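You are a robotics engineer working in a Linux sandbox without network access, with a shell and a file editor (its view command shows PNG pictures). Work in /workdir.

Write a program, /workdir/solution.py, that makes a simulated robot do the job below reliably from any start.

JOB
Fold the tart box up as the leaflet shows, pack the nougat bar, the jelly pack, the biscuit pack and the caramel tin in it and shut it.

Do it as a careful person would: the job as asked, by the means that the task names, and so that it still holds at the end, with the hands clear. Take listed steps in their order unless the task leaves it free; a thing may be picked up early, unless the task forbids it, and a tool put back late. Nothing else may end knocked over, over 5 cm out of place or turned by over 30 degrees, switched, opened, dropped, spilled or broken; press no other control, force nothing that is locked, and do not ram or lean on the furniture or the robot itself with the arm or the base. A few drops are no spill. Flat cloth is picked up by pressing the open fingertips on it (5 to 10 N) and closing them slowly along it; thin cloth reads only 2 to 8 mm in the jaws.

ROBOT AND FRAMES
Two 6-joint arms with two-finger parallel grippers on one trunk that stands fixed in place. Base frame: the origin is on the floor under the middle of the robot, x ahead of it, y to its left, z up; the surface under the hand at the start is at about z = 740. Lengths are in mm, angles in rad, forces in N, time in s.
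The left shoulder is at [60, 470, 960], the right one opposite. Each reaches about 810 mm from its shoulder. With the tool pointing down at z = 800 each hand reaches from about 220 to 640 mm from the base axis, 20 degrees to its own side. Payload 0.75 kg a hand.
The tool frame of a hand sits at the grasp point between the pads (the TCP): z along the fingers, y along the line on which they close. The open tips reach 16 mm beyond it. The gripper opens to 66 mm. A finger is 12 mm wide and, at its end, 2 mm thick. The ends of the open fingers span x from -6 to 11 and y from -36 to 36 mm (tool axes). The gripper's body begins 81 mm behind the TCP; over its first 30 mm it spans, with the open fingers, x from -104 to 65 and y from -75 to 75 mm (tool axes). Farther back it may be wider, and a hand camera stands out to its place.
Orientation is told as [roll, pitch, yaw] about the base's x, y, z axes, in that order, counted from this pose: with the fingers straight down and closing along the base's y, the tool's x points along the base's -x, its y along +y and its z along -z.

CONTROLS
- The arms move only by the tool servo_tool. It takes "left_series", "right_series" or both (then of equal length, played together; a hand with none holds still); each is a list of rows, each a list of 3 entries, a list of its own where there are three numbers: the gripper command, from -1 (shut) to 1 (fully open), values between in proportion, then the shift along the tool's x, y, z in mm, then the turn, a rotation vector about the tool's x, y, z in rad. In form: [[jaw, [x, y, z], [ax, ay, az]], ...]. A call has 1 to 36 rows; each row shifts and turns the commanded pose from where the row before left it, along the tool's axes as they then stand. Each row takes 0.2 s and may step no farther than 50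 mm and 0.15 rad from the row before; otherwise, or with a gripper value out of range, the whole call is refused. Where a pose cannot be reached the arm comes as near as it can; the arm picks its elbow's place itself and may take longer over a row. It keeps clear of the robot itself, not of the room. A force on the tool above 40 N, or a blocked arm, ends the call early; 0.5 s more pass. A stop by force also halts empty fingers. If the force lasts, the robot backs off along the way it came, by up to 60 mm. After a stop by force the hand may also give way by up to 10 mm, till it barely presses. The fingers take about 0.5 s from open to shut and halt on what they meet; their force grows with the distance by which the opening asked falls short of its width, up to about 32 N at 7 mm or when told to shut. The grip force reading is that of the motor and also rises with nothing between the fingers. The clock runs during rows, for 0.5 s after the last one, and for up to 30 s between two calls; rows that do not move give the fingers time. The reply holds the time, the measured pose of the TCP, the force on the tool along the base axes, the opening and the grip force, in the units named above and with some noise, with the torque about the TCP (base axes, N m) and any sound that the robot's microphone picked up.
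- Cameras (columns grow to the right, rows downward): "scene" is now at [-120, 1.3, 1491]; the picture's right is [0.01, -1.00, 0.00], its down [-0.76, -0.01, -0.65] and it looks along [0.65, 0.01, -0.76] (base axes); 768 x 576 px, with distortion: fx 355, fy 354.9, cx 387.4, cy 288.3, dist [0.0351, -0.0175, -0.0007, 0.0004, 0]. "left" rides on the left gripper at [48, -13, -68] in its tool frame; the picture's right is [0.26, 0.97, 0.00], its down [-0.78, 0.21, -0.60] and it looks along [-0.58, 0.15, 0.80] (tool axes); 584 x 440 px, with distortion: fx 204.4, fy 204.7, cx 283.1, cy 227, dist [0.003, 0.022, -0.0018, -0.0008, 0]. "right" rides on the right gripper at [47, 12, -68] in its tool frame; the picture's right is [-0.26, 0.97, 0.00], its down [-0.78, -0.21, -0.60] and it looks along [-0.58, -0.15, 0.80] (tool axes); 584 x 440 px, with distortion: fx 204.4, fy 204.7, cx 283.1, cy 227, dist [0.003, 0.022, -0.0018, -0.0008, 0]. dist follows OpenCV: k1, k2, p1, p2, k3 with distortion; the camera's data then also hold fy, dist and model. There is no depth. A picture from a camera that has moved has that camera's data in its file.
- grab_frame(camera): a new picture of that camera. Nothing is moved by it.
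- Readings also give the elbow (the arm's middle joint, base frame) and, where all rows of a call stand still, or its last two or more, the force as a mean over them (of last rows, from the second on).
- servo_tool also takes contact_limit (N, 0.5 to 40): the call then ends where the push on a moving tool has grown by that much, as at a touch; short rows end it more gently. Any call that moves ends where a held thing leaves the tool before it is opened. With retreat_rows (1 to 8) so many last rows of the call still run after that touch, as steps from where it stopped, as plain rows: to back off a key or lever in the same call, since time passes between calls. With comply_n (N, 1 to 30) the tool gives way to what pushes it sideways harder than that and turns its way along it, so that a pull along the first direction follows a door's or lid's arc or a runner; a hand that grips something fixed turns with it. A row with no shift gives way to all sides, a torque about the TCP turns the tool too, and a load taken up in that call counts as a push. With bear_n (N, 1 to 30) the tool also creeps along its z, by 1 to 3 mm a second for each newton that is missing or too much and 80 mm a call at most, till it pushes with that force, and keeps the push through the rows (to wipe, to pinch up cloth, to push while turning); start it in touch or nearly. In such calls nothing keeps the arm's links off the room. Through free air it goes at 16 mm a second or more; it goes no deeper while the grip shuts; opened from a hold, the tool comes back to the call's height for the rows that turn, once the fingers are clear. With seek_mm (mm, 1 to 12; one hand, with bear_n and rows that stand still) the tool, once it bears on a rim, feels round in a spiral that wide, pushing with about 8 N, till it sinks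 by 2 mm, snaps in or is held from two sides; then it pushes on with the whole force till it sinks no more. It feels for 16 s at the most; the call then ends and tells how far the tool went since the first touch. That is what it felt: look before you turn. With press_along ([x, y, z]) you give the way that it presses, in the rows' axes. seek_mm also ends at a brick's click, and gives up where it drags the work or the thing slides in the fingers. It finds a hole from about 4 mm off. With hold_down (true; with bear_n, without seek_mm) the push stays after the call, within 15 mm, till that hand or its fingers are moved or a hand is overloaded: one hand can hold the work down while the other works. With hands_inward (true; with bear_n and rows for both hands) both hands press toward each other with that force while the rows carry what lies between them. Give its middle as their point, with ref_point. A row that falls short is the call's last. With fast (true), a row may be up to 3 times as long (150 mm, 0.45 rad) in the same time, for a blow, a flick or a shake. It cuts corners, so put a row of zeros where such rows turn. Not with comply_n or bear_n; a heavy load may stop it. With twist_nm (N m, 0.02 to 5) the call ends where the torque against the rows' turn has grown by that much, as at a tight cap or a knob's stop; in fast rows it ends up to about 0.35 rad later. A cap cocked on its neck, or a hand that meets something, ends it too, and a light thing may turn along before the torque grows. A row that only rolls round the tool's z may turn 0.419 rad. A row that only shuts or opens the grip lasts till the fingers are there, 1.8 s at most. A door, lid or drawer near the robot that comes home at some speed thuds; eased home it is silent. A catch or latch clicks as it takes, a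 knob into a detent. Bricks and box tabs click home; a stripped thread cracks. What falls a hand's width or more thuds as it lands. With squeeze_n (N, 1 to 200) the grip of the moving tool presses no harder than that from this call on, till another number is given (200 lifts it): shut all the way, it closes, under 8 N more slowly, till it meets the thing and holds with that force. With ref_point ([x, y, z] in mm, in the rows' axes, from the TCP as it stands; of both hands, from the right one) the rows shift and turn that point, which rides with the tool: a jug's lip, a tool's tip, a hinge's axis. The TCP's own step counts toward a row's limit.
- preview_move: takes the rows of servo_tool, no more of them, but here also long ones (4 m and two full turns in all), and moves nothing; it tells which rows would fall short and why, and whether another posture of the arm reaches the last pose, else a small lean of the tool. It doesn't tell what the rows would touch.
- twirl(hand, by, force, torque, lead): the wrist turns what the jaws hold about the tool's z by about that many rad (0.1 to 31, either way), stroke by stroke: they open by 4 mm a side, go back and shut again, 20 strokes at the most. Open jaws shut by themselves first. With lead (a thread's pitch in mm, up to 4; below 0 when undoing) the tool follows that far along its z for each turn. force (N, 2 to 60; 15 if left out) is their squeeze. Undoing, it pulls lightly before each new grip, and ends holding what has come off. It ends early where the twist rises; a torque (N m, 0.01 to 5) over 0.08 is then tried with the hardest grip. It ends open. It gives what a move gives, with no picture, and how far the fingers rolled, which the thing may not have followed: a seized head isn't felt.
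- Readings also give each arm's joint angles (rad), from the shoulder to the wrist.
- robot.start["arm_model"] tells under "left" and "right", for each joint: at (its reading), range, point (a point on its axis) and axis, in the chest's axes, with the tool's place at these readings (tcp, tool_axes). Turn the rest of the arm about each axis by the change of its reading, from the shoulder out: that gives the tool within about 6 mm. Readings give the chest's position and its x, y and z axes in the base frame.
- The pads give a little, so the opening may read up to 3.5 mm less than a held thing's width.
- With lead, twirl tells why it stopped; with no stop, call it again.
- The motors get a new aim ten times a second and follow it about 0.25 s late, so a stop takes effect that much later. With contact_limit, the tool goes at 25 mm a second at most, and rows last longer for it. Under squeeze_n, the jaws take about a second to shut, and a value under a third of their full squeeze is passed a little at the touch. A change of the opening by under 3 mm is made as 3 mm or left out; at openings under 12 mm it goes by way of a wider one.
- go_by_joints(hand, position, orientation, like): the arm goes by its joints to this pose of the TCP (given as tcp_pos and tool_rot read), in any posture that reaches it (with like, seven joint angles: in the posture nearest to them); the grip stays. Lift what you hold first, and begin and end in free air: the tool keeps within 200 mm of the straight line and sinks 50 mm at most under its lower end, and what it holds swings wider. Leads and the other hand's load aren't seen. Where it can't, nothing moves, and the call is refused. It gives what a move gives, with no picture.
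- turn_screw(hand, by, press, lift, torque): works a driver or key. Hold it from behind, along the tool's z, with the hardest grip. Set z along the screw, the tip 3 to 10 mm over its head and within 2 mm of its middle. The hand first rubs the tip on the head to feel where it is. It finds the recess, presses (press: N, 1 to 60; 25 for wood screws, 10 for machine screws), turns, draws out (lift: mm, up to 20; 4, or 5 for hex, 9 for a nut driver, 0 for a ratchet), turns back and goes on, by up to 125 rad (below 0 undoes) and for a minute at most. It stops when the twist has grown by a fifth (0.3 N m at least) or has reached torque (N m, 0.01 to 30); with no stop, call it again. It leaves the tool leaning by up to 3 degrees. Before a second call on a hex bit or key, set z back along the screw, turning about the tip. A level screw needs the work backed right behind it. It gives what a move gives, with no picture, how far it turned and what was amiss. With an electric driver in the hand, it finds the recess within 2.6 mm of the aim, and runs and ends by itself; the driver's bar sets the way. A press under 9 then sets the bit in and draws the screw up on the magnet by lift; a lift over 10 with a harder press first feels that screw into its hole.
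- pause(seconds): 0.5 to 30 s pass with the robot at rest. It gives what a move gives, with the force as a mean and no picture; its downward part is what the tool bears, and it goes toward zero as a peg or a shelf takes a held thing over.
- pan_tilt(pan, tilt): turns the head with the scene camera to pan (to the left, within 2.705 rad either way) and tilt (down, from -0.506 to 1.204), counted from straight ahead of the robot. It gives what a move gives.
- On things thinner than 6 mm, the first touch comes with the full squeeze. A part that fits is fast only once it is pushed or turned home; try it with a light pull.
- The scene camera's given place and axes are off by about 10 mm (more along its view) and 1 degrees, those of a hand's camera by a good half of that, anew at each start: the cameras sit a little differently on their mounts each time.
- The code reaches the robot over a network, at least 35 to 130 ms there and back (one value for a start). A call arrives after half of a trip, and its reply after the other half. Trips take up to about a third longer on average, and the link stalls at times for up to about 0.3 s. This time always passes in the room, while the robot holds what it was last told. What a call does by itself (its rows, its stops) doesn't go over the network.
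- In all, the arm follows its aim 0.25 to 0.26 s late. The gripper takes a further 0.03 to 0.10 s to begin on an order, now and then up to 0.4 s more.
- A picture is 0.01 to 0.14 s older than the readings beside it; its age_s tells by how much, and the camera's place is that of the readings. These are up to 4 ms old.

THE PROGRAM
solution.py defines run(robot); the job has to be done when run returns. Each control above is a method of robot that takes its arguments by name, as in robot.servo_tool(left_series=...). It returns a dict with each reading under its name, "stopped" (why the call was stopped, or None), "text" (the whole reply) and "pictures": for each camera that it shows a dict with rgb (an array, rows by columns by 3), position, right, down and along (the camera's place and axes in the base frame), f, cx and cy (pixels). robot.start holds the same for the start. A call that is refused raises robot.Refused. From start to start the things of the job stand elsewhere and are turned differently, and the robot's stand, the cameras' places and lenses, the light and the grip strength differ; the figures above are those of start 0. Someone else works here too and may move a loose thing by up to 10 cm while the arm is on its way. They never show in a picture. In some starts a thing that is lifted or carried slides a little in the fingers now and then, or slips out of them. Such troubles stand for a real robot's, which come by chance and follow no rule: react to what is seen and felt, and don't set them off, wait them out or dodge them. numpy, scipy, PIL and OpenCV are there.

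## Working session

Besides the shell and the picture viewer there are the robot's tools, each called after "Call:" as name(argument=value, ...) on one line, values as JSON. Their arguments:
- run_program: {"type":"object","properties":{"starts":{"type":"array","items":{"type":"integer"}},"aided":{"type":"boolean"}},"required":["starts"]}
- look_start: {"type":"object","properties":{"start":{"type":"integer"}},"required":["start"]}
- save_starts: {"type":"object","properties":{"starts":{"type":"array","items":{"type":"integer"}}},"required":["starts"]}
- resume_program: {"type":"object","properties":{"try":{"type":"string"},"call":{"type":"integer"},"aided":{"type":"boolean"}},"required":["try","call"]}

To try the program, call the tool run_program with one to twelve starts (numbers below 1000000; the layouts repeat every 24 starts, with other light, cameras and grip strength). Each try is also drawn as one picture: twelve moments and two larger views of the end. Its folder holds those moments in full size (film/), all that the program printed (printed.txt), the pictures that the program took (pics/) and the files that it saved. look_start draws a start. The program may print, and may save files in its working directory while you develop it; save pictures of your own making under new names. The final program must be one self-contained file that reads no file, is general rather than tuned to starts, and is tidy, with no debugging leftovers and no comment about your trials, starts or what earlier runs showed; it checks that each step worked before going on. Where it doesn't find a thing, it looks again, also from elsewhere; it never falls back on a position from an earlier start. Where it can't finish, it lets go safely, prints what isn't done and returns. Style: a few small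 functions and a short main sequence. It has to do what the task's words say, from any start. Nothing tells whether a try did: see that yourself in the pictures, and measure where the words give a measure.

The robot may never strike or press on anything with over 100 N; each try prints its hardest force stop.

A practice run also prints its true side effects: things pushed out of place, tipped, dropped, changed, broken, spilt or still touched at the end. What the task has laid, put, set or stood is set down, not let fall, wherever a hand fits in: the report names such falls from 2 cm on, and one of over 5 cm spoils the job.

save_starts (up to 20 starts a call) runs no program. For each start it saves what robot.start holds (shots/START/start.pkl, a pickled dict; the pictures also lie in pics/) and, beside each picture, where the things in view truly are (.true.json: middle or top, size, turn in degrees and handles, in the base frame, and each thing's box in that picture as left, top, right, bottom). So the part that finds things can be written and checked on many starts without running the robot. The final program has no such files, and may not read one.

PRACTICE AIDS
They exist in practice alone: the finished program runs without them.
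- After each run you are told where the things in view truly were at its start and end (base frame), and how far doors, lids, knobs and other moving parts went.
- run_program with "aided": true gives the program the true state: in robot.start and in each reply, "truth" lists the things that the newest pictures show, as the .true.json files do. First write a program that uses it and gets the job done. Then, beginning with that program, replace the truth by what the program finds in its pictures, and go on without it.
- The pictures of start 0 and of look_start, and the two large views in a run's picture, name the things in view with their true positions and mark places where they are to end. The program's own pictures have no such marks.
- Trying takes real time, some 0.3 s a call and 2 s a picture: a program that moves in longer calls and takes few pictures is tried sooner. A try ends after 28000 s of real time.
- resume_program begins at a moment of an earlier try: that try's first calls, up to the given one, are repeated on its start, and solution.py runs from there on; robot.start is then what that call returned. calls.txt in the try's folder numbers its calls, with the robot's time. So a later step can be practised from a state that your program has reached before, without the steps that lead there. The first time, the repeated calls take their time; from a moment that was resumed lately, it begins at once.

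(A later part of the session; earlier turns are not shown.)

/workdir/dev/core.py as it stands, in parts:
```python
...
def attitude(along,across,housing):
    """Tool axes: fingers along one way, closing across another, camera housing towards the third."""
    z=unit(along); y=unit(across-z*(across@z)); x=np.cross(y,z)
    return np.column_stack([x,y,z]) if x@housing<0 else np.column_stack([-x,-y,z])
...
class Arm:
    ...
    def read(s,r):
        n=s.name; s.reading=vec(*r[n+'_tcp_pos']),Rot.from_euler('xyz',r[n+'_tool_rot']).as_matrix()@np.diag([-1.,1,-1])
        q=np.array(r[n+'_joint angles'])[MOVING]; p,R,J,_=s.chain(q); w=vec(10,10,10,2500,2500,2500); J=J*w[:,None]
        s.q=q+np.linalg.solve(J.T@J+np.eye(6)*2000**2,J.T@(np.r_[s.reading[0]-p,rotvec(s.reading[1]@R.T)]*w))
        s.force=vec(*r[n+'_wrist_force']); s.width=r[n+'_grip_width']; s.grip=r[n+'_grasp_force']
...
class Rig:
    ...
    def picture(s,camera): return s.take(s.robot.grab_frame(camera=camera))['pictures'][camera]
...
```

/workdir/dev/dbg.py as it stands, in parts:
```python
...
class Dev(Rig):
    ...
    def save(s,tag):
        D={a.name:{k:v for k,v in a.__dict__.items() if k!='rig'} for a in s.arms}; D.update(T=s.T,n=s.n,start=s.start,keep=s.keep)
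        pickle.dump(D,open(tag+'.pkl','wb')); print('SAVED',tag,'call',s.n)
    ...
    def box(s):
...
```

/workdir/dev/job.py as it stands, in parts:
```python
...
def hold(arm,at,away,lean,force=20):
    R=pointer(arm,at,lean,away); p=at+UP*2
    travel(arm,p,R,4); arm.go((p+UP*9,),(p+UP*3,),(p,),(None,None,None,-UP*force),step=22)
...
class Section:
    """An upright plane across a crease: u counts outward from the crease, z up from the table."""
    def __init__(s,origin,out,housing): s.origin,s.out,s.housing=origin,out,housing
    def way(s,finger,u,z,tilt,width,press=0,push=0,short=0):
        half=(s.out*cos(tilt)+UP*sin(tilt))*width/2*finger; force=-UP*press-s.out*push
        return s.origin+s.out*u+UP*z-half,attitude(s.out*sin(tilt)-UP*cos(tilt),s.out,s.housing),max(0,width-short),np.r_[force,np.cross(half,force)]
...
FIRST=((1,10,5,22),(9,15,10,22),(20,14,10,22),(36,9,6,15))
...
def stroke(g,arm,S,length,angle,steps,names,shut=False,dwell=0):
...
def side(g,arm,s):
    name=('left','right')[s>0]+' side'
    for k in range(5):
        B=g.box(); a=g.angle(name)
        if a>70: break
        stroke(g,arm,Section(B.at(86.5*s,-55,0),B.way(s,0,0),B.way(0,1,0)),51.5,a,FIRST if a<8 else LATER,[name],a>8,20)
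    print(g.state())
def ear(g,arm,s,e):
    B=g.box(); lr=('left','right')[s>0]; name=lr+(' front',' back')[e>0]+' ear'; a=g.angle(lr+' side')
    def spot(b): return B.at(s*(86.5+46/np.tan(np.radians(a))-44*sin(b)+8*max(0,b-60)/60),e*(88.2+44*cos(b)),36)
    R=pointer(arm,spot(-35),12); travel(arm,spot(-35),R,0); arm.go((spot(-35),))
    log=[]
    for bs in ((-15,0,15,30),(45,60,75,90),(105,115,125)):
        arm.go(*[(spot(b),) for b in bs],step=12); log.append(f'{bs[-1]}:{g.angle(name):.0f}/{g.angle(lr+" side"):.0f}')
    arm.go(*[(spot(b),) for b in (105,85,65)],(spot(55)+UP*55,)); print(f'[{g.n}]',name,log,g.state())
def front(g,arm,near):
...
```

Call:
resume_program(try="024_start21", call=6, aided=true)

```text
start 21: the program crashed; ended at 50 s after 15 calls; force stops 1, the hardest at 40 N; side effects: tart box lid is still touched; tart box right side is still touched; picture: runs/035_start21/film.png
truly, at the start (base frame, mm): tart box middle [459.0, 6.0, 741.0], turned -170.0 degrees; nougat bar middle [436.0, 375.0, 749.0], turned -77.0 degrees; tart box inside top [459.0, 4.0, 743.0], turned -170.0 degrees; jelly pack middle [598.0, 345.0, 749.0], turned -168.0 degrees; biscuit pack middle [491.0, -494.0, 749.0], turned -168.0 degrees; caramel tin middle [323.0, -387.0, 749.0], turned 152.0 degrees; tart box right back ear middle [368.0, -128.0, 741.0], turned to 0.0 degrees (shut 90.0, open 0.0); tart box right front ear middle [328.0, 102.0, 741.0], turned to -0.0 degrees (shut 90.0, open 0.0); tart box right side middle [348.0, -13.0, 741.0], turned to 0.0 degrees (shut 90.0, open 0.0); tart box wall top middle [434.0, 150.0, 741.0], turned to -0.0 degrees (shut 90.0, open 0.0); tart box inner wall middle [429.0, 178.0,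 741.0], turned to 0.0 degrees (shut 90.0, open 0.0); tart box front wall middle [439.0, 121.0, 741.0], turned to -0.0 degrees (shut 90.0, open 0.0); tart box right lid wing middle [398.0, -241.0, 741.0], turned to 0.0 degrees (shut 90.0, open 0.0); tart box back wall middle [479.0, -110.0, 741.0], turned to -0.0 degrees (shut 90.0, open 0.0); tart box lid middle [498.0, -220.0, 741.0], turned to 0.0 degrees (shut 90.0, open 0.0); tart box left front ear middle [549.0, 141.0, 741.0], turned to -0.0 degrees (shut 90.0, open 0.0)
truly, at the end (base frame, mm): tart box middle [442.0, 68.0, 741.0], turned -177.0 degrees; nougat bar middle [436.0, 375.0, 749.0], turned -77.0 degrees; tart box inside top [442.0, 66.0, 743.0], turned -177.0 degrees; jelly pack middle [598.0, 345.0, 749.0], turned -168.0 degrees; biscuit pack middle [491.0, -494.0, 749.0], turned -168.0 degrees; caramel tin middle [323.0, -387.0, 749.0], turned 152.0 degrees; tart box right side middle [349.0, 63.0, 766.0], turned to 74.6 degrees (shut 90.0, open 0.0); tart box lid middle [453.0, -161.0, 741.0], turned to 0.0 degrees (shut 90.0, open 0.0); tart box back wall middle [448.0, -49.0, 741.0], turned to -0.0 degrees (shut 90.0, open 0.0); tart box right front ear middle [343.0, 181.0, 766.0], turned to 0.0 degrees (shut 90.0, open 0.0); tart box right back ear middle [354.0, -53.0, 766.0], turned to 0.0 degrees (shut 90.0, open 0.0); tart box right lid wing middle [351.0, -170.0, 742.0], turned to 0.1 degrees (shut 90.0, open 0.0); tart box left lid wing middle [555.0, -160.0, 742.0], turned to 0.1 degrees (shut 90.0, open 0.0); tart box front wall middle [436.0, 185.0, 742.0], turned to 0.0 degrees (shut 90.0, open 0.0); tart box left back ear middle [560.0, -44.0, 742.0], turned to 0.1 degrees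 (shut 90.0, open 0.0); tart box wall top middle [435.0, 214.0, 742.0], turned to 0.1 degrees (shut 90.0, open 0.0)
truly, parts that move: tart box right back ear turns from 90 (shut) to 0 (open) degrees: 0 at the start, 0 to 0 on the way, 0 at the end; tart box right front ear turns from 90 (shut) to 0 (open) degrees: -0 at the start, -0 to -0 on the way, 0 at the end; tart box right side turns from 90 (shut) to 0 (open) degrees: 0 at the start, 0 to 74.8 on the way, 74.6 at the end; tart box wall top turns from 90 (shut) to 0 (open) degrees: -0 at the start, -0 to 0.1 on the way, 0.1 at the end; tart box inner wall turns from 90 (shut) to 0 (open) degrees: 0 at the start, 0 to 0 on the way, 0 at the end; tart box front wall turns from 90 (shut) to 0 (open) degrees: -0 at the start, -0 to -0 on the way, 0 at the end; tart box right lid wing turns from 90 (shut) to 0 (open) degrees: 0 at the start, 0 to 0.1 on the way, 0.1 at the end; tart box back wall turns from 90 (shut) to 0 (open) degrees: -0 at the start, -0 to -0 on the way, -0 at the end
  !! 6 ['taken']
[16] 0 w57 g1 d6 | 1:4 w56 g8 d6 F24 | 9:12 w56 g16 d7 F30 | 20:24 w55 g13 d7 F29 | 36:41 w52 g7 d5 F25 -> 16
  !! 21 ['stopped in row 7 (left hand): the force on the tool passed its limit at 40 N (the readings are from after the stop); the commanded pose is now the measured one']
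Traceback (most recent call last):
  File "solution.py", line 6, in run
    side(g,F,1); side(g,F,-1); g.save('sides')
    ~~~~^^^^^^^
  File "/workdir/dev/job.py", line 57, in side
    stroke(g,arm,Section(B.at(86.5*s,-55,0),B.way(s,0,0),B.way(0,1,0)),51.5,a,FIRST if a<8 else LATER,[name],a>8,20)
    ~~~~~~^^^^^^^^^^^^^^^^^^^^^^^^^^^^^^^^^^^^^^^^^^^^^^^^^^^^^^^^^^^^^^^^^^^^^^^^^^^^^^^^^^^^^^^^^^^^^^^^^^^^^^^^^^
  File "/workdir/dev/job.py", line 46, in stroke
    arm.go(*[S.roll(min(inset,max(3,(u-2)/cos(t))),t,u,8,short=4) for u in np.linspace(arm.width,2,n+1)[1:]],(None,),squeeze_n=25)
    ~~~~~~^^^^^^^^^^^^^^^^^^^^^^^^^^^^^^^^^^^^^^^^^^^^^^^^^^^^^^^^^^^^^^^^^^^^^^^^^^^^^^^^^^^^^^^^^^^^^^^^^^^^^^^^^^^^^^^^^^^^^^^^
  File "/workdir/dev/core.py", line 96, in go
    def go(s,*ways,step=30,angle=6,**options): return s.rig.play({s:s.line(ways,step,angle)},**options)
                                                      ~~~~~~~~~~^^^^^^^^^^^^^^^^^^^^^^^^^^^^^^^^^^^^^^^
  File "/workdir/dev/core.py", line 112, in play
    raise Failed(reply['stopped'] or 'a pose was out of reach')
core.Failed: stopped in row 7 (left hand): the force on the tool passed its limit at 40 N (the readings are from after the stop); the commanded pose is now the measured one
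```

```bash
cd /workdir; ls; ls dev; cat solution.py; cat dev/job.py
```

```text
dev
pics
runs
shots
solution.py
start0
view
__pycache__
blank.png
bundle.py
calib.pkl
core.py
dbg.py
fing.py
fing2.py
fric.py
fric2.py
geo.py
job.py
lib.py
mont.py
mot.py
pnp.pkl
pnp.py
pnp2.py
sheet.py
st.py
stiff.py
vis.py
import sys; sys.path.insert(0,'/workdir/dev')
from job import *
def run(robot):
    g=Dev(robot,resume=('024','dragged')); F,H=g.left,g.right; B=g.box()
    hold(H,B.at(0,175,3),B.way(0,1,0),35)
    side(g,F,1); side(g,F,-1); g.save('sides')
    ear(g,F,-1,-1); ear(g,F,1,-1); g.save('ears'); B=g.box()
    hold(H,B.at(0,50,3),B.way(0,1,0),40); B=g.box()
    stroke(g,F,Section(B.at(0,-142.5,0),B.way(0,-1,0),B.way(-1,0,0)),57.2,0,FIRST,['wall top','inner wall']); g.save('inner')
    front(g,F,1); g.picture('scene')
from dbg import *
LOG=[]
def pointer(arm,p,lean=0,away=None):
    """Attitude for poking at p: leaning towards the arm's shoulder (or 'away'), at least as far as reach asks."""
    home=(arm.shoulder-p)*vec(1,1,0); away=unit(home) if away is None else away
    while np.linalg.norm(home-away*215*sin(lean))>555 and lean<55: lean+=1
    return attitude(-away*sin(lean)-UP*cos(lean),np.cross(UP,away),UP-away)
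def rise(arm,height=90):
    p=arm.goal[0]
    if p[2]<TABLE+height-5: arm.go((None,None,None,UP*0),(vec(p[0],p[1],TABLE+height),))
def travel(arm,p,R,opening,height=90):
    rise(arm,height); arm.fly(vec(p[0],p[1],max(p[2],TABLE+height)),R,opening)
def hold(arm,at,away,lean,force=20):
    R=pointer(arm,at,lean,away); p=at+UP*2
    travel(arm,p,R,4); arm.go((p+UP*9,),(p+UP*3,),(p,),(None,None,None,-UP*force),step=22)
def park(arm):
    p=vec(330,np.sign(arm.shoulder[1])*400,950); travel(arm,p,pointer(arm,p),66)
class Section:
    """An upright plane across a crease: u counts outward from the crease, z up from the table."""
    def __init__(s,origin,out,housing): s.origin,s.out,s.housing=origin,out,housing
    def way(s,finger,u,z,tilt,width,press=0,push=0,short=0):
        half=(s.out*cos(tilt)+UP*sin(tilt))*width/2*finger; force=-UP*press-s.out*push
        return s.origin+s.out*u+UP*z-half,attitude(s.out*sin(tilt)-UP*cos(tilt),s.out,s.housing),max(0,width-short),np.r_[force,np.cross(half,force)]
    def roll(s,inset,tilt,*rest,**more): return s.way(-1,-inset,3+2*max(0,sin(tilt)),tilt,*rest,**more)
    def inset(s,arm):
        p,R=arm.pose; return (s.origin-p)@s.out+abs(R[:,1]@s.out)*arm.width/2
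def rim(length,angle): return vec(length*cos(angle)+1.5*sin(angle),length*sin(angle)-1.5*cos(angle)-1.5)
def span(length,inset,tilt,bite):
    V=rim(length,np.arange(0,170,.2)).T+vec(inset,0); over=V@vec(-sin(tilt),cos(tilt))>=bite
    return V[over.argmax()]@vec(cos(tilt),sin(tilt)) if over.any() else 20
FIRST=((1,10,5,22),(9,15,10,22),(20,14,10,22),(36,9,6,15))
LATER=((20,9,4,14),(45,6,4,12))
def stroke(g,arm,S,length,angle,steps,names,shut=False,dwell=0):
    ang=lambda:'+'.join(f'{g.angle(k):.0f}' for k in names)
    d=min(62-rim(length,angle)[0],22); t=-3; press=steps[0][3]; p,R,_,_=S.roll(d,t,66)
    if np.linalg.norm(arm.goal[0]-p)>40: travel(arm,p,R,66)
    arm.go((p+UP*9,R,66),(p+UP*3,),S.roll(d,t,66),S.roll(d,t,66,press-4),step=22)
    v=rim(length,angle)+vec(d,0); bite=v@vec(-sin(t),cos(t)); w=v@vec(cos(t),sin(t))
    arm.go(S.roll(d,t,w-1,press,short=8),(None,),squeeze_n=8); log=[f'w{arm.width:.0f} g{arm.grip:.0f} d{S.inset(arm):.0f}']
    for tilt,squeeze,push,press in steps:
        slack=arm.width-span(length,d,t,bite); inset=S.inset(arm)
        arm.go(*[S.roll(inset,u,span(length,d,u,bite)+slack,press,push,9) for u in np.linspace(t,tilt,4)[1:]],angle=3,step=5,squeeze_n=squeeze); t=tilt
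        log.append(f'{t}:{ang()} w{arm.width:.0f} g{arm.grip:.0f} d{S.inset(arm):.0f} F{np.linalg.norm(arm.force):.0f}')
    if shut:
        inset=S.inset(arm); n=int(arm.width/4)+1
        arm.go(*[S.roll(min(inset,max(3,(u-2)/cos(t))),t,u,8,short=4) for u in np.linspace(arm.width,2,n+1)[1:]],(None,),squeeze_n=25)
        log.append(f'shut:{ang()} w{arm.width:.0f} g{arm.grip:.0f} d{S.inset(arm):.0f}')
    if dwell and arm.width<8: g.take(g.robot.pause(seconds=dwell))
    inset=S.inset(arm); w=arm.width; n=int(max((66-w)/4.5,t/5))+1
    arm.go(S.roll(inset,t,w,5),*[S.roll(inset+3*k,t*(1-k),w+(66-w)*k,5) for k in np.linspace(0,1,n+1)[1:]],(S.roll(inset+3,0,66)[0]+UP*10,None,None,UP*0),squeeze_n=200)
    print(f'[{g.n}]',f'{angle:.0f}',' | '.join(log),'->',ang())
def side(g,arm,s):
    name=('left','right')[s>0]+' side'
    for k in range(5):
        B=g.box(); a=g.angle(name)
        if a>70: break
        stroke(g,arm,Section(B.at(86.5*s,-55,0),B.way(s,0,0),B.way(0,1,0)),51.5,a,FIRST if a<8 else LATER,[name],a>8,20)
    print(g.state())
def ear(g,arm,s,e):
    B=g.box(); lr=('left','right')[s>0]; name=lr+(' front',' back')[e>0]+' ear'; a=g.angle(lr+' side')
    def spot(b): return B.at(s*(86.5+46/np.tan(np.radians(a))-44*sin(b)+8*max(0,b-60)/60),e*(88.2+44*cos(b)),36)
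    R=pointer(arm,spot(-35),12); travel(arm,spot(-35),R,0); arm.go((spot(-35),))
    log=[]
    for bs in ((-15,0,15,30),(45,60,75,90),(105,115,125)):
        arm.go(*[(spot(b),) for b in bs],step=12); log.append(f'{bs[-1]}:{g.angle(name):.0f}/{g.angle(lr+" side"):.0f}')
    arm.go(*[(spot(b),) for b in (105,85,65)],(spot(55)+UP*55,)); print(f'[{g.n}]',name,log,g.state())
def front(g,arm,near):
    names=['front wall','wall top','inner wall','left side','right side','left front ear','right front ear']
    def say(tag): print(f'[{g.n}]',tag,[round(g.angle(k)) for k in names],'e',np.round(B.local(arm.pose[0])-B.local(arm.goal[0])),'w',arm.width,'F',np.round(arm.force@B.R),'box',g.T['tart box']['centre'])
    B=g.box(); S=Section(B.at(0,-91.6,0),B.way(0,-1,0),B.way(-near,0,0))
    p,R,_,_=S.way(1,118,4,-40,66); travel(arm,p,R,66); arm.go((p+UP*10,),(p,),S.way(1,98,4,-40,66),step=15); say('under')
    for part in np.arange(10,91,10).reshape(3,3):
        arm.go(*[S.way(1,92*cos(a),4+90*sin(a),-40+a*.28,66-a*.36) for a in part],step=10); say(f'up {part[-1]}')
    for part in np.arange(15,91,15).reshape(3,2):
        arm.go(*[S.way(1,-41*sin(a),53+41*cos(a),-15,34) for a in part],step=6); say(f'over {part[-1]}')
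    g.picture('scene')
    arm.go(*[S.way(1,-41,53,-15*w/34,w,5) for w in np.linspace(34,0,8)[1:]]); say('shut')
    arm.go(*[S.way(-1,-41,53,7*min(1,w/15),w,5) for w in np.linspace(0,50,11)[1:]]); say('open')
    arm.go(S.way(-1,-41,51,-6,48,5)); say('astride')
    for part in np.arange(10,81,10).reshape(4,2):
        arm.go(*[S.way(-1,-7-34*cos(a),52-34*sin(a),-6+a*.075,9+34*cos(a)+4*(1-a/80)) for a in part],step=5); say(f'down {part[-1]}')
    arm.go(S.way(-1,-8,18,0,10,short=10),(None,),(None,)); say('pinch')
    arm.go(S.way(-1,-18,18,0,30),(None,),(arm.goal[0]+UP*70,)); say('off')
```

```bash
cd /workdir; cat dev/core.py; cat dev/dbg.py
```

```text
import numpy as np, cv2
from scipy.spatial.transform import Rotation as Rot
UP=np.array([0,0,1.]); TABLE=740.
TIP=np.array([3.9,0,15.5])
MOVING=[0,1,3,4,5,6]
STIFF=np.array([150,265,230,40,110,40.])
def vec(*a): return np.array(a,float)
def unit(v): return np.asarray(v,float)/np.linalg.norm(v)
def turn(axis,deg): return Rot.from_rotvec(unit(axis)*np.radians(deg)).as_matrix()
def rotvec(R): return Rot.from_matrix(R).as_rotvec()
def spin(v): return Rot.from_rotvec(v).as_matrix()
def cos(d): return np.cos(np.radians(d))
def sin(d): return np.sin(np.radians(d))
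def attitude(along,across,housing):
    """Tool axes: fingers along one way, closing across another, camera housing towards the third."""
    z=unit(along); y=unit(across-z*(across@z)); x=np.cross(y,z)
    return np.column_stack([x,y,z]) if x@housing<0 else np.column_stack([-x,-y,z])
class Failed(Exception): pass
class Arm:
    def __init__(s,rig,name,start):
        s.rig,s.name=rig,name; m=start['arm_model'][name]; chest=vec(*start['chest position'])
        s.q0=np.array(m['at'])[MOVING]; s.points=np.array(m['point'])[MOVING]+chest
        s.axes=np.array([unit(a) for a in np.array(m['axis'])[MOVING]]); s.limits=np.array(m['range'])[MOVING]
        s.p0=vec(*m['tcp'])+chest; s.R0=Rot.from_matrix(np.array(m['tool_axes']).T).as_matrix(); s.shoulder=s.points[1]
        s.offset=np.zeros(6); s.heading=np.zeros(6); s.load=np.zeros(6)
        s.read(start); s.sync(); s.opening=s.width
    def chain(s,q):
        R,t,P,A=np.eye(3),np.zeros(3),[],[]
        for a,p,Q in zip(s.axes,s.points,spin(s.axes*(q-s.q0)[:,None])):
            P.append(R@p+t); A.append(R@a); t=t+R@(p-Q@p); R=R@Q
        p=R@s.p0+t; P=np.array(P); A=np.array(A)
        return p,R@s.R0,np.vstack([np.cross(A,p-P).T,A.T]),P
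    def read(s,r):
        n=s.name; s.reading=vec(*r[n+'_tcp_pos']),Rot.from_euler('xyz',r[n+'_tool_rot']).as_matrix()@np.diag([-1.,1,-1])
        q=np.array(r[n+'_joint angles'])[MOVING]; p,R,J,_=s.chain(q); w=vec(10,10,10,2500,2500,2500); J=J*w[:,None]
        s.q=q+np.linalg.solve(J.T@J+np.eye(6)*2000**2,J.T@(np.r_[s.reading[0]-p,rotvec(s.reading[1]@R.T)]*w))
        s.force=vec(*r[n+'_wrist_force']); s.width=r[n+'_grip_width']; s.grip=r[n+'_grasp_force']
    def sync(s): s.command=s.reading; s.aim=s.q.copy(); s.load=np.zeros(6)
    def fk(s,q):
        p,R,_,_=s.chain(q+s.offset); return p+R@TIP,R
    def ik(s,p,R,q):
        q=q+s.offset; p=p-R@TIP; w=vec(1,1,1,200,200,200)
        for _ in range(80):
            a,A,J,_=s.chain(q); e=np.r_[p-a,rotvec(R@A.T)]*w
            if abs(e).max()<0.02: break
            J=J*w[:,None]; d=np.linalg.solve(J.T@J+4*np.eye(6),J.T@e); q=np.clip(q+d*min(1,0.3/abs(d).max()),*(s.limits.T+s.offset+[[.02],[-.02]]))
        return q-s.offset,np.linalg.norm(e)
    def posture(s,p,R):
        """Joint angles for a pose, elbow up and wrist bent downward; None where out of reach."""
        d=p-R[:,2]*215-s.shoulder; waist=-np.arctan2(d[1],d[0]); best=None
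        for roll in (0,-2.2,2.2):
            q,e=s.ik(p,R,vec(waist,0.5,1.3,0,1.1,roll))
            if e<1: return q
        return None
    @property
    def pose(s): return s.fk(s.q)
    @property
    def goal(s): return s.fk(s.aim)
    def lead(s,q,load):
        """How far the joints' command has to lie beyond q, for friction, sag and a wrench at the tips."""
        p,R,J,P=s.chain(q); lever=lambda j,at:-np.cross(J[3:,j],at-P[j])[2]/500
        a,b,c,e,f=lever(1,P[2]),lever(1,P[4]),lever(1,p),lever(2,P[4]),lever(2,p)
        sag=vec(-.6,-16.6+6.2*a+23.4*b+2.2*c,11.5-33.4*e+6.3*f,1.6+23*lever(3,p),3+8*lever(4,p),-2)
        friction=vec(2.7,10.5+4.4*(a+b+c),np.clip(15-6.7*(e+f),5,10),3.3,3.9,3.4)
        wrench=np.r_[load[:3],load[3:]+np.cross(R@TIP,load[:3])]
        return (friction*s.heading-sag+J.T@wrench/STIFF)/1000
    def line(s,ways,step=30,angle=6):
        """Joint path through waypoints (position, axes, opening, wrench); what is left out stays."""
        (p,R),q,w,load=s.goal,s.aim,s.opening,s.load; path=[]
        for way in ways:
            P,Q,W,L=[old if new is None else new for old,new in zip((p,R,w,load),(*way,None,None,None))]
            L=np.r_[L,np.zeros(6-len(L))]; r=rotvec(R.T@Q)
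            n=int(max(1,np.ceil(max(np.linalg.norm(P-p)/step,np.degrees(np.linalg.norm(r))/angle,np.linalg.norm((L-load)[:3])/5)-1e-3)))
            for t in np.arange(1,n+1)/n:
                q,miss=s.ik(p+(P-p)*t,R@spin(r*t),q)
                if miss>3: raise Failed(f'the {s.name} hand cannot reach {np.round(p+(P-p)*t)} {np.round(q,2)}')
                path.append((q,W,load+(L-load)*t))
            p,R,w,load=P,Q,W,L
        return path
    def swing(s,p,R,opening=None):
        """Joint-space path through free air."""
        q=s.posture(p,R)
        if q is None: raise Failed(f'the {s.name} hand cannot reach {np.round(p)}')
        n=int(np.ceil(max(1e-3,*abs(q-s.aim)/vec(.07,.07,.08,.12,.12,.13))))
        return [(s.aim+(q-s.aim)*i/n,s.opening if opening is None else opening,np.zeros(6)) for i in range(1,n+1)]
    def rows(s,path):
        rows=[]; p,R=s.command; rest=s.q.copy()
        for q,opening,load in path:
            moves=abs(q-rest)>0.002; s.heading=np.where(moves,np.sign(q-rest),s.heading); rest=np.where(moves,q,rest)
            P,Q,_,_=s.chain(q+s.lead(q,load)); r=rotvec(R.T@Q)
            n=int(max(1,np.ceil(np.linalg.norm(P-p)/49),np.ceil(np.linalg.norm(r)/0.148)))
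            for _ in range(n):
                rows.append([float(np.clip(opening/33-1,-1,1)),(R.T@(P-p)/n).tolist(),(r/n).tolist()]); R=R@spin(r/n)
            p,R=P,Q; s.aim,s.opening,s.load=q,opening,load
        s.command=p,R; return rows
    def go(s,*ways,step=30,angle=6,**options): return s.rig.play({s:s.line(ways,step,angle)},**options)
    def fly(s,p,R,opening=None): return s.rig.play({s:s.swing(p,R,opening)})
class Rig:
    def __init__(s,robot):
        s.robot=robot; s.left=Arm(s,'left',robot.start); s.right=Arm(s,'right',robot.start); s.arms=s.left,s.right; s.heard=''
    def take(s,reply):
        if 'left_tcp_pos' in reply:
            for a in s.arms: a.read(reply)
        return reply
    def play(s,paths,**options):
        rows={a:a.rows(p) for a,p in paths.items()}; n=max(map(len,rows.values()))
        for r in rows.values(): r+=[[r[-1][0],[0,0,0],[0,0,0]]]*(n-len(r))
        for i in range(0,n,36):
            reply=s.take(s.robot.servo_tool(**{a.name+'_series':r[i:i+36] for a,r in rows.items()},**options))
            if reply['stopped'] or 'out of reach' in reply['text']:
                for a in rows: a.sync()
                raise Failed(reply['stopped'] or 'a pose was out of reach')
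        return reply
    def picture(s,camera): return s.take(s.robot.grab_frame(camera=camera))['pictures'][camera]
class Frame:
    def __init__(s,centre,yaw): s.centre=vec(centre[0],centre[1],TABLE); s.yaw=yaw; s.R=turn(UP,yaw)
    def at(s,x,y,z): return s.centre+s.R@vec(x,y,z)
    def way(s,x,y,z): return s.R@vec(x,y,z)
    def local(s,p): return (p-s.centre)@s.R
import pickle,os,glob
from core import *
np.set_printoptions(precision=1,suppress=True,linewidth=200)
MID={'':(0,0),'back wall':(0,117.3),'front wall':(0,-117.3),'inner wall':(0,-174.6),'lid':(0,229.2),'lid flap':(0,336.7),'wall top':(0,-146.2),'left back ear':(-112,116.7),'right back ear':(112,116.7),'left front ear':(-112.1,-117.5),'right front ear':(112.1,-117.5),'left lid wing':(-101.9,232.7),'right lid wing':(101.9,232.7),'left side':(-112.2,0),'right side':(112.2,0)}
class Dev(Rig):
    def __init__(s,robot,start=None,resume=None):
        s.T={}; s.n=0; s.fresh={}
        if resume:
            run,tag=resume; D=pickle.load(open(glob.glob(f'/workdir/runs/{run}*/{tag}.pkl')[0],'rb')); now=robot.start
            s.robot=robot; s.left=Arm(s,'left',D['start']); s.right=Arm(s,'right',D['start']); s.arms=s.left,s.right
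            for a in s.arms: a.__dict__.update(D[a.name])
            s.T=D['T']; s.n=D['n']-1; s.start=D['start']; s.keep=D['keep']; s.take(now); s.heard=''
        else:
            super().__init__(robot); s.start={k:v for k,v in robot.start.items() if k!='pictures'}; s.keep={}; s.take(robot.start); s.n=0
            X=pickle.load(open('/workdir/dev/calib.pkl','rb'))
            for a in s.arms:
                if (start,a.name) in X: a.offset=X[start,a.name][0][:6]
    def take(s,r):
        s.n+=1
        if 'truth' in r: s.fresh={t['name']:t for t in r['truth']}; s.T.update(s.fresh)
        ex=[l[:170] for l in r.get('text','').split('\n') if not l.startswith(('time_s','left_','right_','chest','head pan','stops so far')) and 'joints allow' not in l and l and 'left_tcp_pos' in r and s.n>1 and 'picture' not in l]
        if ex: print('  !!',s.n,ex)
        return super().take(r)
    def save(s,tag):
        D={a.name:{k:v for k,v in a.__dict__.items() if k!='rig'} for a in s.arms}; D.update(T=s.T,n=s.n,start=s.start,keep=s.keep)
        pickle.dump(D,open(tag+'.pkl','wb')); print('SAVED',tag,'call',s.n)
    def angle(s,name): return s.T['tart box '+name]['now']
    def box(s):
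        b=s.T['tart box']; a=[];w=[]
        for k,m in MID.items():
            t=s.fresh.get(('tart box '+k).strip())
            if t and (not k or t['centre'][2]<743 and all(abs(s.T.get('tart box '+j,{}).get('now',0))<3 for j in MID if j and (j==k or (j[-4:]=='side' and k.endswith('ear') and j[0]==k[0])))): a.append(m); w.append(t['centre'][:2])
        a=np.array(a,float);w=np.array(w)
        if len(a)<3: return Frame(b['centre'],b['yaw'])
        a0=a-a.mean(0); b0=w-w.mean(0); yaw=np.degrees(np.arctan2((a0[:,0]*b0[:,1]-a0[:,1]*b0[:,0]).sum(),(a0*b0).sum()))
        return Frame(w.mean(0)-turn(UP,yaw)[:2,:2]@a.mean(0),yaw)
    def state(s):
        b=s.T['tart box']; sh=lambda k:''.join(w[0] for w in k[9:].split())
        return f"box {b['centre'][0]:.0f},{b['centre'][1]:.0f},{b['centre'][2]:.0f} {b['yaw']:.0f} t{b['tilt']} "+' '.join(f"{sh(k)}{'=' if k in s.fresh else '~'}{v['now']:.0f}" for k,v in sorted(s.T.items()) if 'now' in v and abs(v['now'])>0.9)
    def show(s,a,tag=''):
        B=Frame(s.T['tart box']['centre'],s.T['tart box']['yaw']); p,R=a.pose
        print(f'[{s.n}] {tag} {a.name[0]}',B.local(p),'e',(p-a.goal[0])@B.R,'%.1f'%np.degrees(np.linalg.norm(rotvec(R@a.goal[1].T))),'F',np.round(a.force@B.R).astype(int),'w',a.width,s.state())
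```

```bash
cd /workdir; python3 - <<'E'
s=open('dev/job.py').read()
s=s.replace("[name],a>8,20)","[name],a>27,20)")
s=s.replace("if a>70: break","if a>66: break")
open('dev/job.py','w').write(s)
E
grep -n "a>27" dev/job.py
```

```text
57:        stroke(g,arm,Section(B.at(86.5*s,-55,0),B.way(s,0,0),B.way(0,1,0)),51.5,a,FIRST if a<8 else LATER,[name],a>27,20)
```

Call:
resume_program(try="024_start21", call=6, aided=true)

```text
start 21: the program crashed; ended at 88 s after 23 calls; force stops 0; side effects: tart box lid is still touched; picture: runs/036_start21/film.png
truly, at the start (base frame, mm): tart box middle [459.0, 6.0, 741.0], turned -170.0 degrees; nougat bar middle [436.0, 375.0, 749.0], turned -77.0 degrees; tart box inside top [459.0, 4.0, 743.0], turned -170.0 degrees; jelly pack middle [598.0, 345.0, 749.0], turned -168.0 degrees; biscuit pack middle [491.0, -494.0, 749.0], turned -168.0 degrees; caramel tin middle [323.0, -387.0, 749.0], turned 152.0 degrees; tart box right back ear middle [368.0, -128.0, 741.0], turned to 0.0 degrees (shut 90.0, open 0.0); tart box right front ear middle [328.0, 102.0, 741.0], turned to -0.0 degrees (shut 90.0, open 0.0); tart box right side middle [348.0, -13.0, 741.0], turned to 0.0 degrees (shut 90.0, open 0.0); tart box wall top middle [434.0, 150.0, 741.0], turned to -0.0 degrees (shut 90.0, open 0.0); tart box inner wall middle [429.0, 178.0, 741.0], turned to 0.0 degrees (shut 90.0, open 0.0); tart box front wall middle [439.0, 121.0, 741.0], turned to -0.0 degrees (shut 90.0, open 0.0); tart box right lid wing middle [398.0, -241.0, 741.0], turned to 0.0 degrees (shut 90.0, open 0.0); tart box back wall middle [479.0, -110.0, 741.0], turned to -0.0 degrees (shut 90.0, open 0.0); tart box lid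 middle [498.0, -220.0, 741.0], turned to 0.0 degrees (shut 90.0, open 0.0); tart box left front ear middle [549.0, 141.0, 741.0], turned to -0.0 degrees (shut 90.0, open 0.0)
truly, at the end (base frame, mm): tart box middle [438.0, 68.0, 742.0], turned -176.0 degrees; nougat bar middle [436.0, 375.0, 749.0], turned -77.0 degrees; tart box inside top [439.0, 66.0, 743.0], turned -176.0 degrees; jelly pack middle [598.0, 345.0, 749.0], turned -168.0 degrees; biscuit pack middle [491.0, -494.0, 749.0], turned -168.0 degrees; caramel tin middle [323.0, -387.0, 749.0], turned 152.0 degrees; tart box lid middle [453.0, -161.0, 741.0], turned to 0.0 degrees (shut 90.0, open 0.0); tart box back wall middle [446.0, -49.0, 741.0], turned to -0.0 degrees (shut 90.0, open 0.0); tart box right side middle [348.0, 62.0, 767.0], turned to 79.7 degrees (shut 90.0, open 0.0); tart box right front ear middle [340.0, 179.0, 767.0], turned to -0.0 degrees (shut 90.0, open 0.0); tart box right back ear middle [355.0, -55.0, 767.0], turned to 0.0 degrees (shut 90.0, open 0.0); tart box right lid wing middle [351.0, -171.0, 742.0], turned to 0.1 degrees (shut 90.0, open 0.0); tart box left lid wing middle [555.0, -158.0, 742.0], turned to 0.1 degrees (shut 90.0, open 0.0); tart box left back ear middle [558.0, -42.0, 742.0], turned to 0.1 degrees (shut 90.0, open 0.0); tart box lid flap middle [460.0, -268.0, 741.0], turned to 0.0 degrees (shut 90.0, open 0.0); tart box front wall middle [431.0, 185.0, 742.0], turned to 0.1 degrees (shut 90.0, open 0.0)
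truly, parts that move: tart box right back ear turns from 90 (shut) to 0 (open) degrees: 0 at the start, 0 to 0 on the way, 0 at the end; tart box right front ear turns from 90 (shut) to 0 (open) degrees: -0 at the start, -0 to -0 on the way, -0 at the end; tart box right side turns from 90 (shut) to 0 (open) degrees: 0 at the start, 0 to 134 on the way, 79.7 at the end; tart box wall top turns from 90 (shut) to 0 (open) degrees: -0 at the start, -0 to 0.1 on the way, 0.1 at the end; tart box inner wall turns from 90 (shut) to 0 (open) degrees: 0 at the start, 0 to 0 on the way, 0 at the end; tart box front wall turns from 90 (shut) to 0 (open) degrees: -0 at the start, -0 to 0.1 on the way, 0.1 at the end; tart box right lid wing turns from 90 (shut) to 0 (open) degrees: 0 at the start, 0 to 0.1 on the way, 0.1 at the end; tart box back wall turns from 90 (shut) to 0 (open) degrees: -0 at the start, -0 to -0 on the way, -0 at the end
  !! 6 ['taken']
[16] 0 w57 g1 d6 | 1:4 w56 g8 d6 F24 | 9:13 w56 g16 d7 F31 | 20:24 w55 g14 d7 F30 | 36:41 w52 g7 d5 F23 -> 16
[21] 16 w55 g0 d7 | 20:42 w50 g6 d6 F19 | 45:66 w45 g7 d2 F25 -> 31
[28] 31 w54 g0 d13 | 20:67 w40 g0 d9 F18 | 45:112 w18 g0 d6 F19 | shut:134 w2 g32 d4 -> 80
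box 438,68,742 -176 t0 rs=80
Traceback (most recent call last):
  File "solution.py", line 6, in run
    side(g,F,1); side(g,F,-1); g.save('sides')
                 ~~~~^^^^^^^^
  File "/workdir/dev/job.py", line 57, in side
    stroke(g,arm,Section(B.at(86.5*s,-55,0),B.way(s,0,0),B.way(0,1,0)),51.5,a,FIRST if a<8 else LATER,[name],a>27,20)
    ~~~~~~^^^^^^^^^^^^^^^^^^^^^^^^^^^^^^^^^^^^^^^^^^^^^^^^^^^^^^^^^^^^^^^^^^^^^^^^^^^^^^^^^^^^^^^^^^^^^^^^^^^^^^^^^^^
  File "/workdir/dev/job.py", line 36, in stroke
    if np.linalg.norm(arm.goal[0]-p)>40: travel(arm,p,R,66)
                                         ~~~~~~^^^^^^^^^^^^
  File "/workdir/dev/job.py", line 12, in travel
    rise(arm,height); arm.fly(vec(p[0],p[1],max(p[2],TABLE+height)),R,opening)
                      ~~~~~~~^^^^^^^^^^^^^^^^^^^^^^^^^^^^^^^^^^^^^^^^^^^^^^^^^
  File "/workdir/dev/core.py", line 97, in fly
    def fly(s,p,R,opening=None): return s.rig.play({s:s.swing(p,R,opening)})
                                                      ~~~~~~~^^^^^^^^^^^^^
  File "/workdir/dev/core.py", line 83, in swing
    if q is None: raise Failed(f'the {s.name} hand cannot reach {np.round(p)}')
                  ^^^^^^^^^^^^^^^^^^^^^^^^^^^^^^^^^^^^^^^^^^^^^^^^^^^^^^^^^^^^^
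core.Failed: the left hand cannot reach [544. 130. 830.]
```

```bash
cd /workdir; python3 - <<'E'
s=open('dev/job.py').read()
s=s.replace("""    def __init__(s,origin,out,housing): s.origin,s.out,s.housing=origin,out,housing
""","""    def __init__(s,origin,out,housing,pitch=0): s.origin,s.out,s.housing,s.pitch=origin,out,housing,pitch
    def fit(s,arm,u,tilt):
        \"\"\"Leans the tool along the crease till the wrist is within reach.\"\"\"
        while s.pitch<25:
            p,R,_,_=s.way(0,u,30,tilt,0)
            if np.linalg.norm(p-R[:,2]*215-arm.shoulder)<565: break
            s.pitch+=1
        return s
""")
s=s.replace("""        half=(s.out*cos(tilt)+UP*sin(tilt))*width/2*finger; force=-UP*press-s.out*push
        return s.origin+s.out*u+UP*z-half,attitude(s.out*sin(tilt)-UP*cos(tilt),s.out,s.housing),max(0,width-short),np.r_[force,np.cross(half,force)]""",
"""        across=s.out*cos(tilt)+UP*sin(tilt); half=across*width/2*finger; force=-UP*press-s.out*push
        along=(s.out*sin(tilt)-UP*cos(tilt))*cos(s.pitch)+s.housing*sin(s.pitch)
        return s.origin+s.out*u+UP*(z+5*sin(s.pitch))-half,attitude(along,across,s.housing),max(0,width-short),np.r_[force,np.cross(half,force)]""")
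s=s.replace("Section(B.at(86.5*s,-55,0),B.way(s,0,0),B.way(0,1,0)),51.5","Section(B.at(86.5*s,-55,0),B.way(s,0,0),B.way(0,1,0)).fit(arm,22,-3),51.5")
s=s.replace("""    print(f'[{g.n}]',f'{angle:.0f}',""","""    print(f'[{g.n}] p{S.pitch}',f'{angle:.0f}',""")
open('dev/job.py','w').write(s)
E
cat > solution.py <<'E'
import sys; sys.path.insert(0,'/workdir/dev')
from job import *
def run(robot):
    g=Dev(robot,resume=('024','dragged')); F,H=g.left,g.right; B=g.box()
    hold(H,B.at(0,175,3),B.way(0,1,0),35)
    side(g,F,1); side(g,F,-1); g.save('sides')
    ear(g,F,-1,-1); ear(g,F,1,-1); g.save('ears'); B=g.box()
    hold(H,B.at(0,50,3),B.way(0,1,0),40); B=g.box()
    stroke(g,F,Section(B.at(0,-142.5,0),B.way(0,-1,0),B.way(-1,0,0)),57.2,0,FIRST,['wall top','inner wall']); g.save('inner')
    front(g,F,1); g.picture('scene')
E
```

```text
(no output)
```

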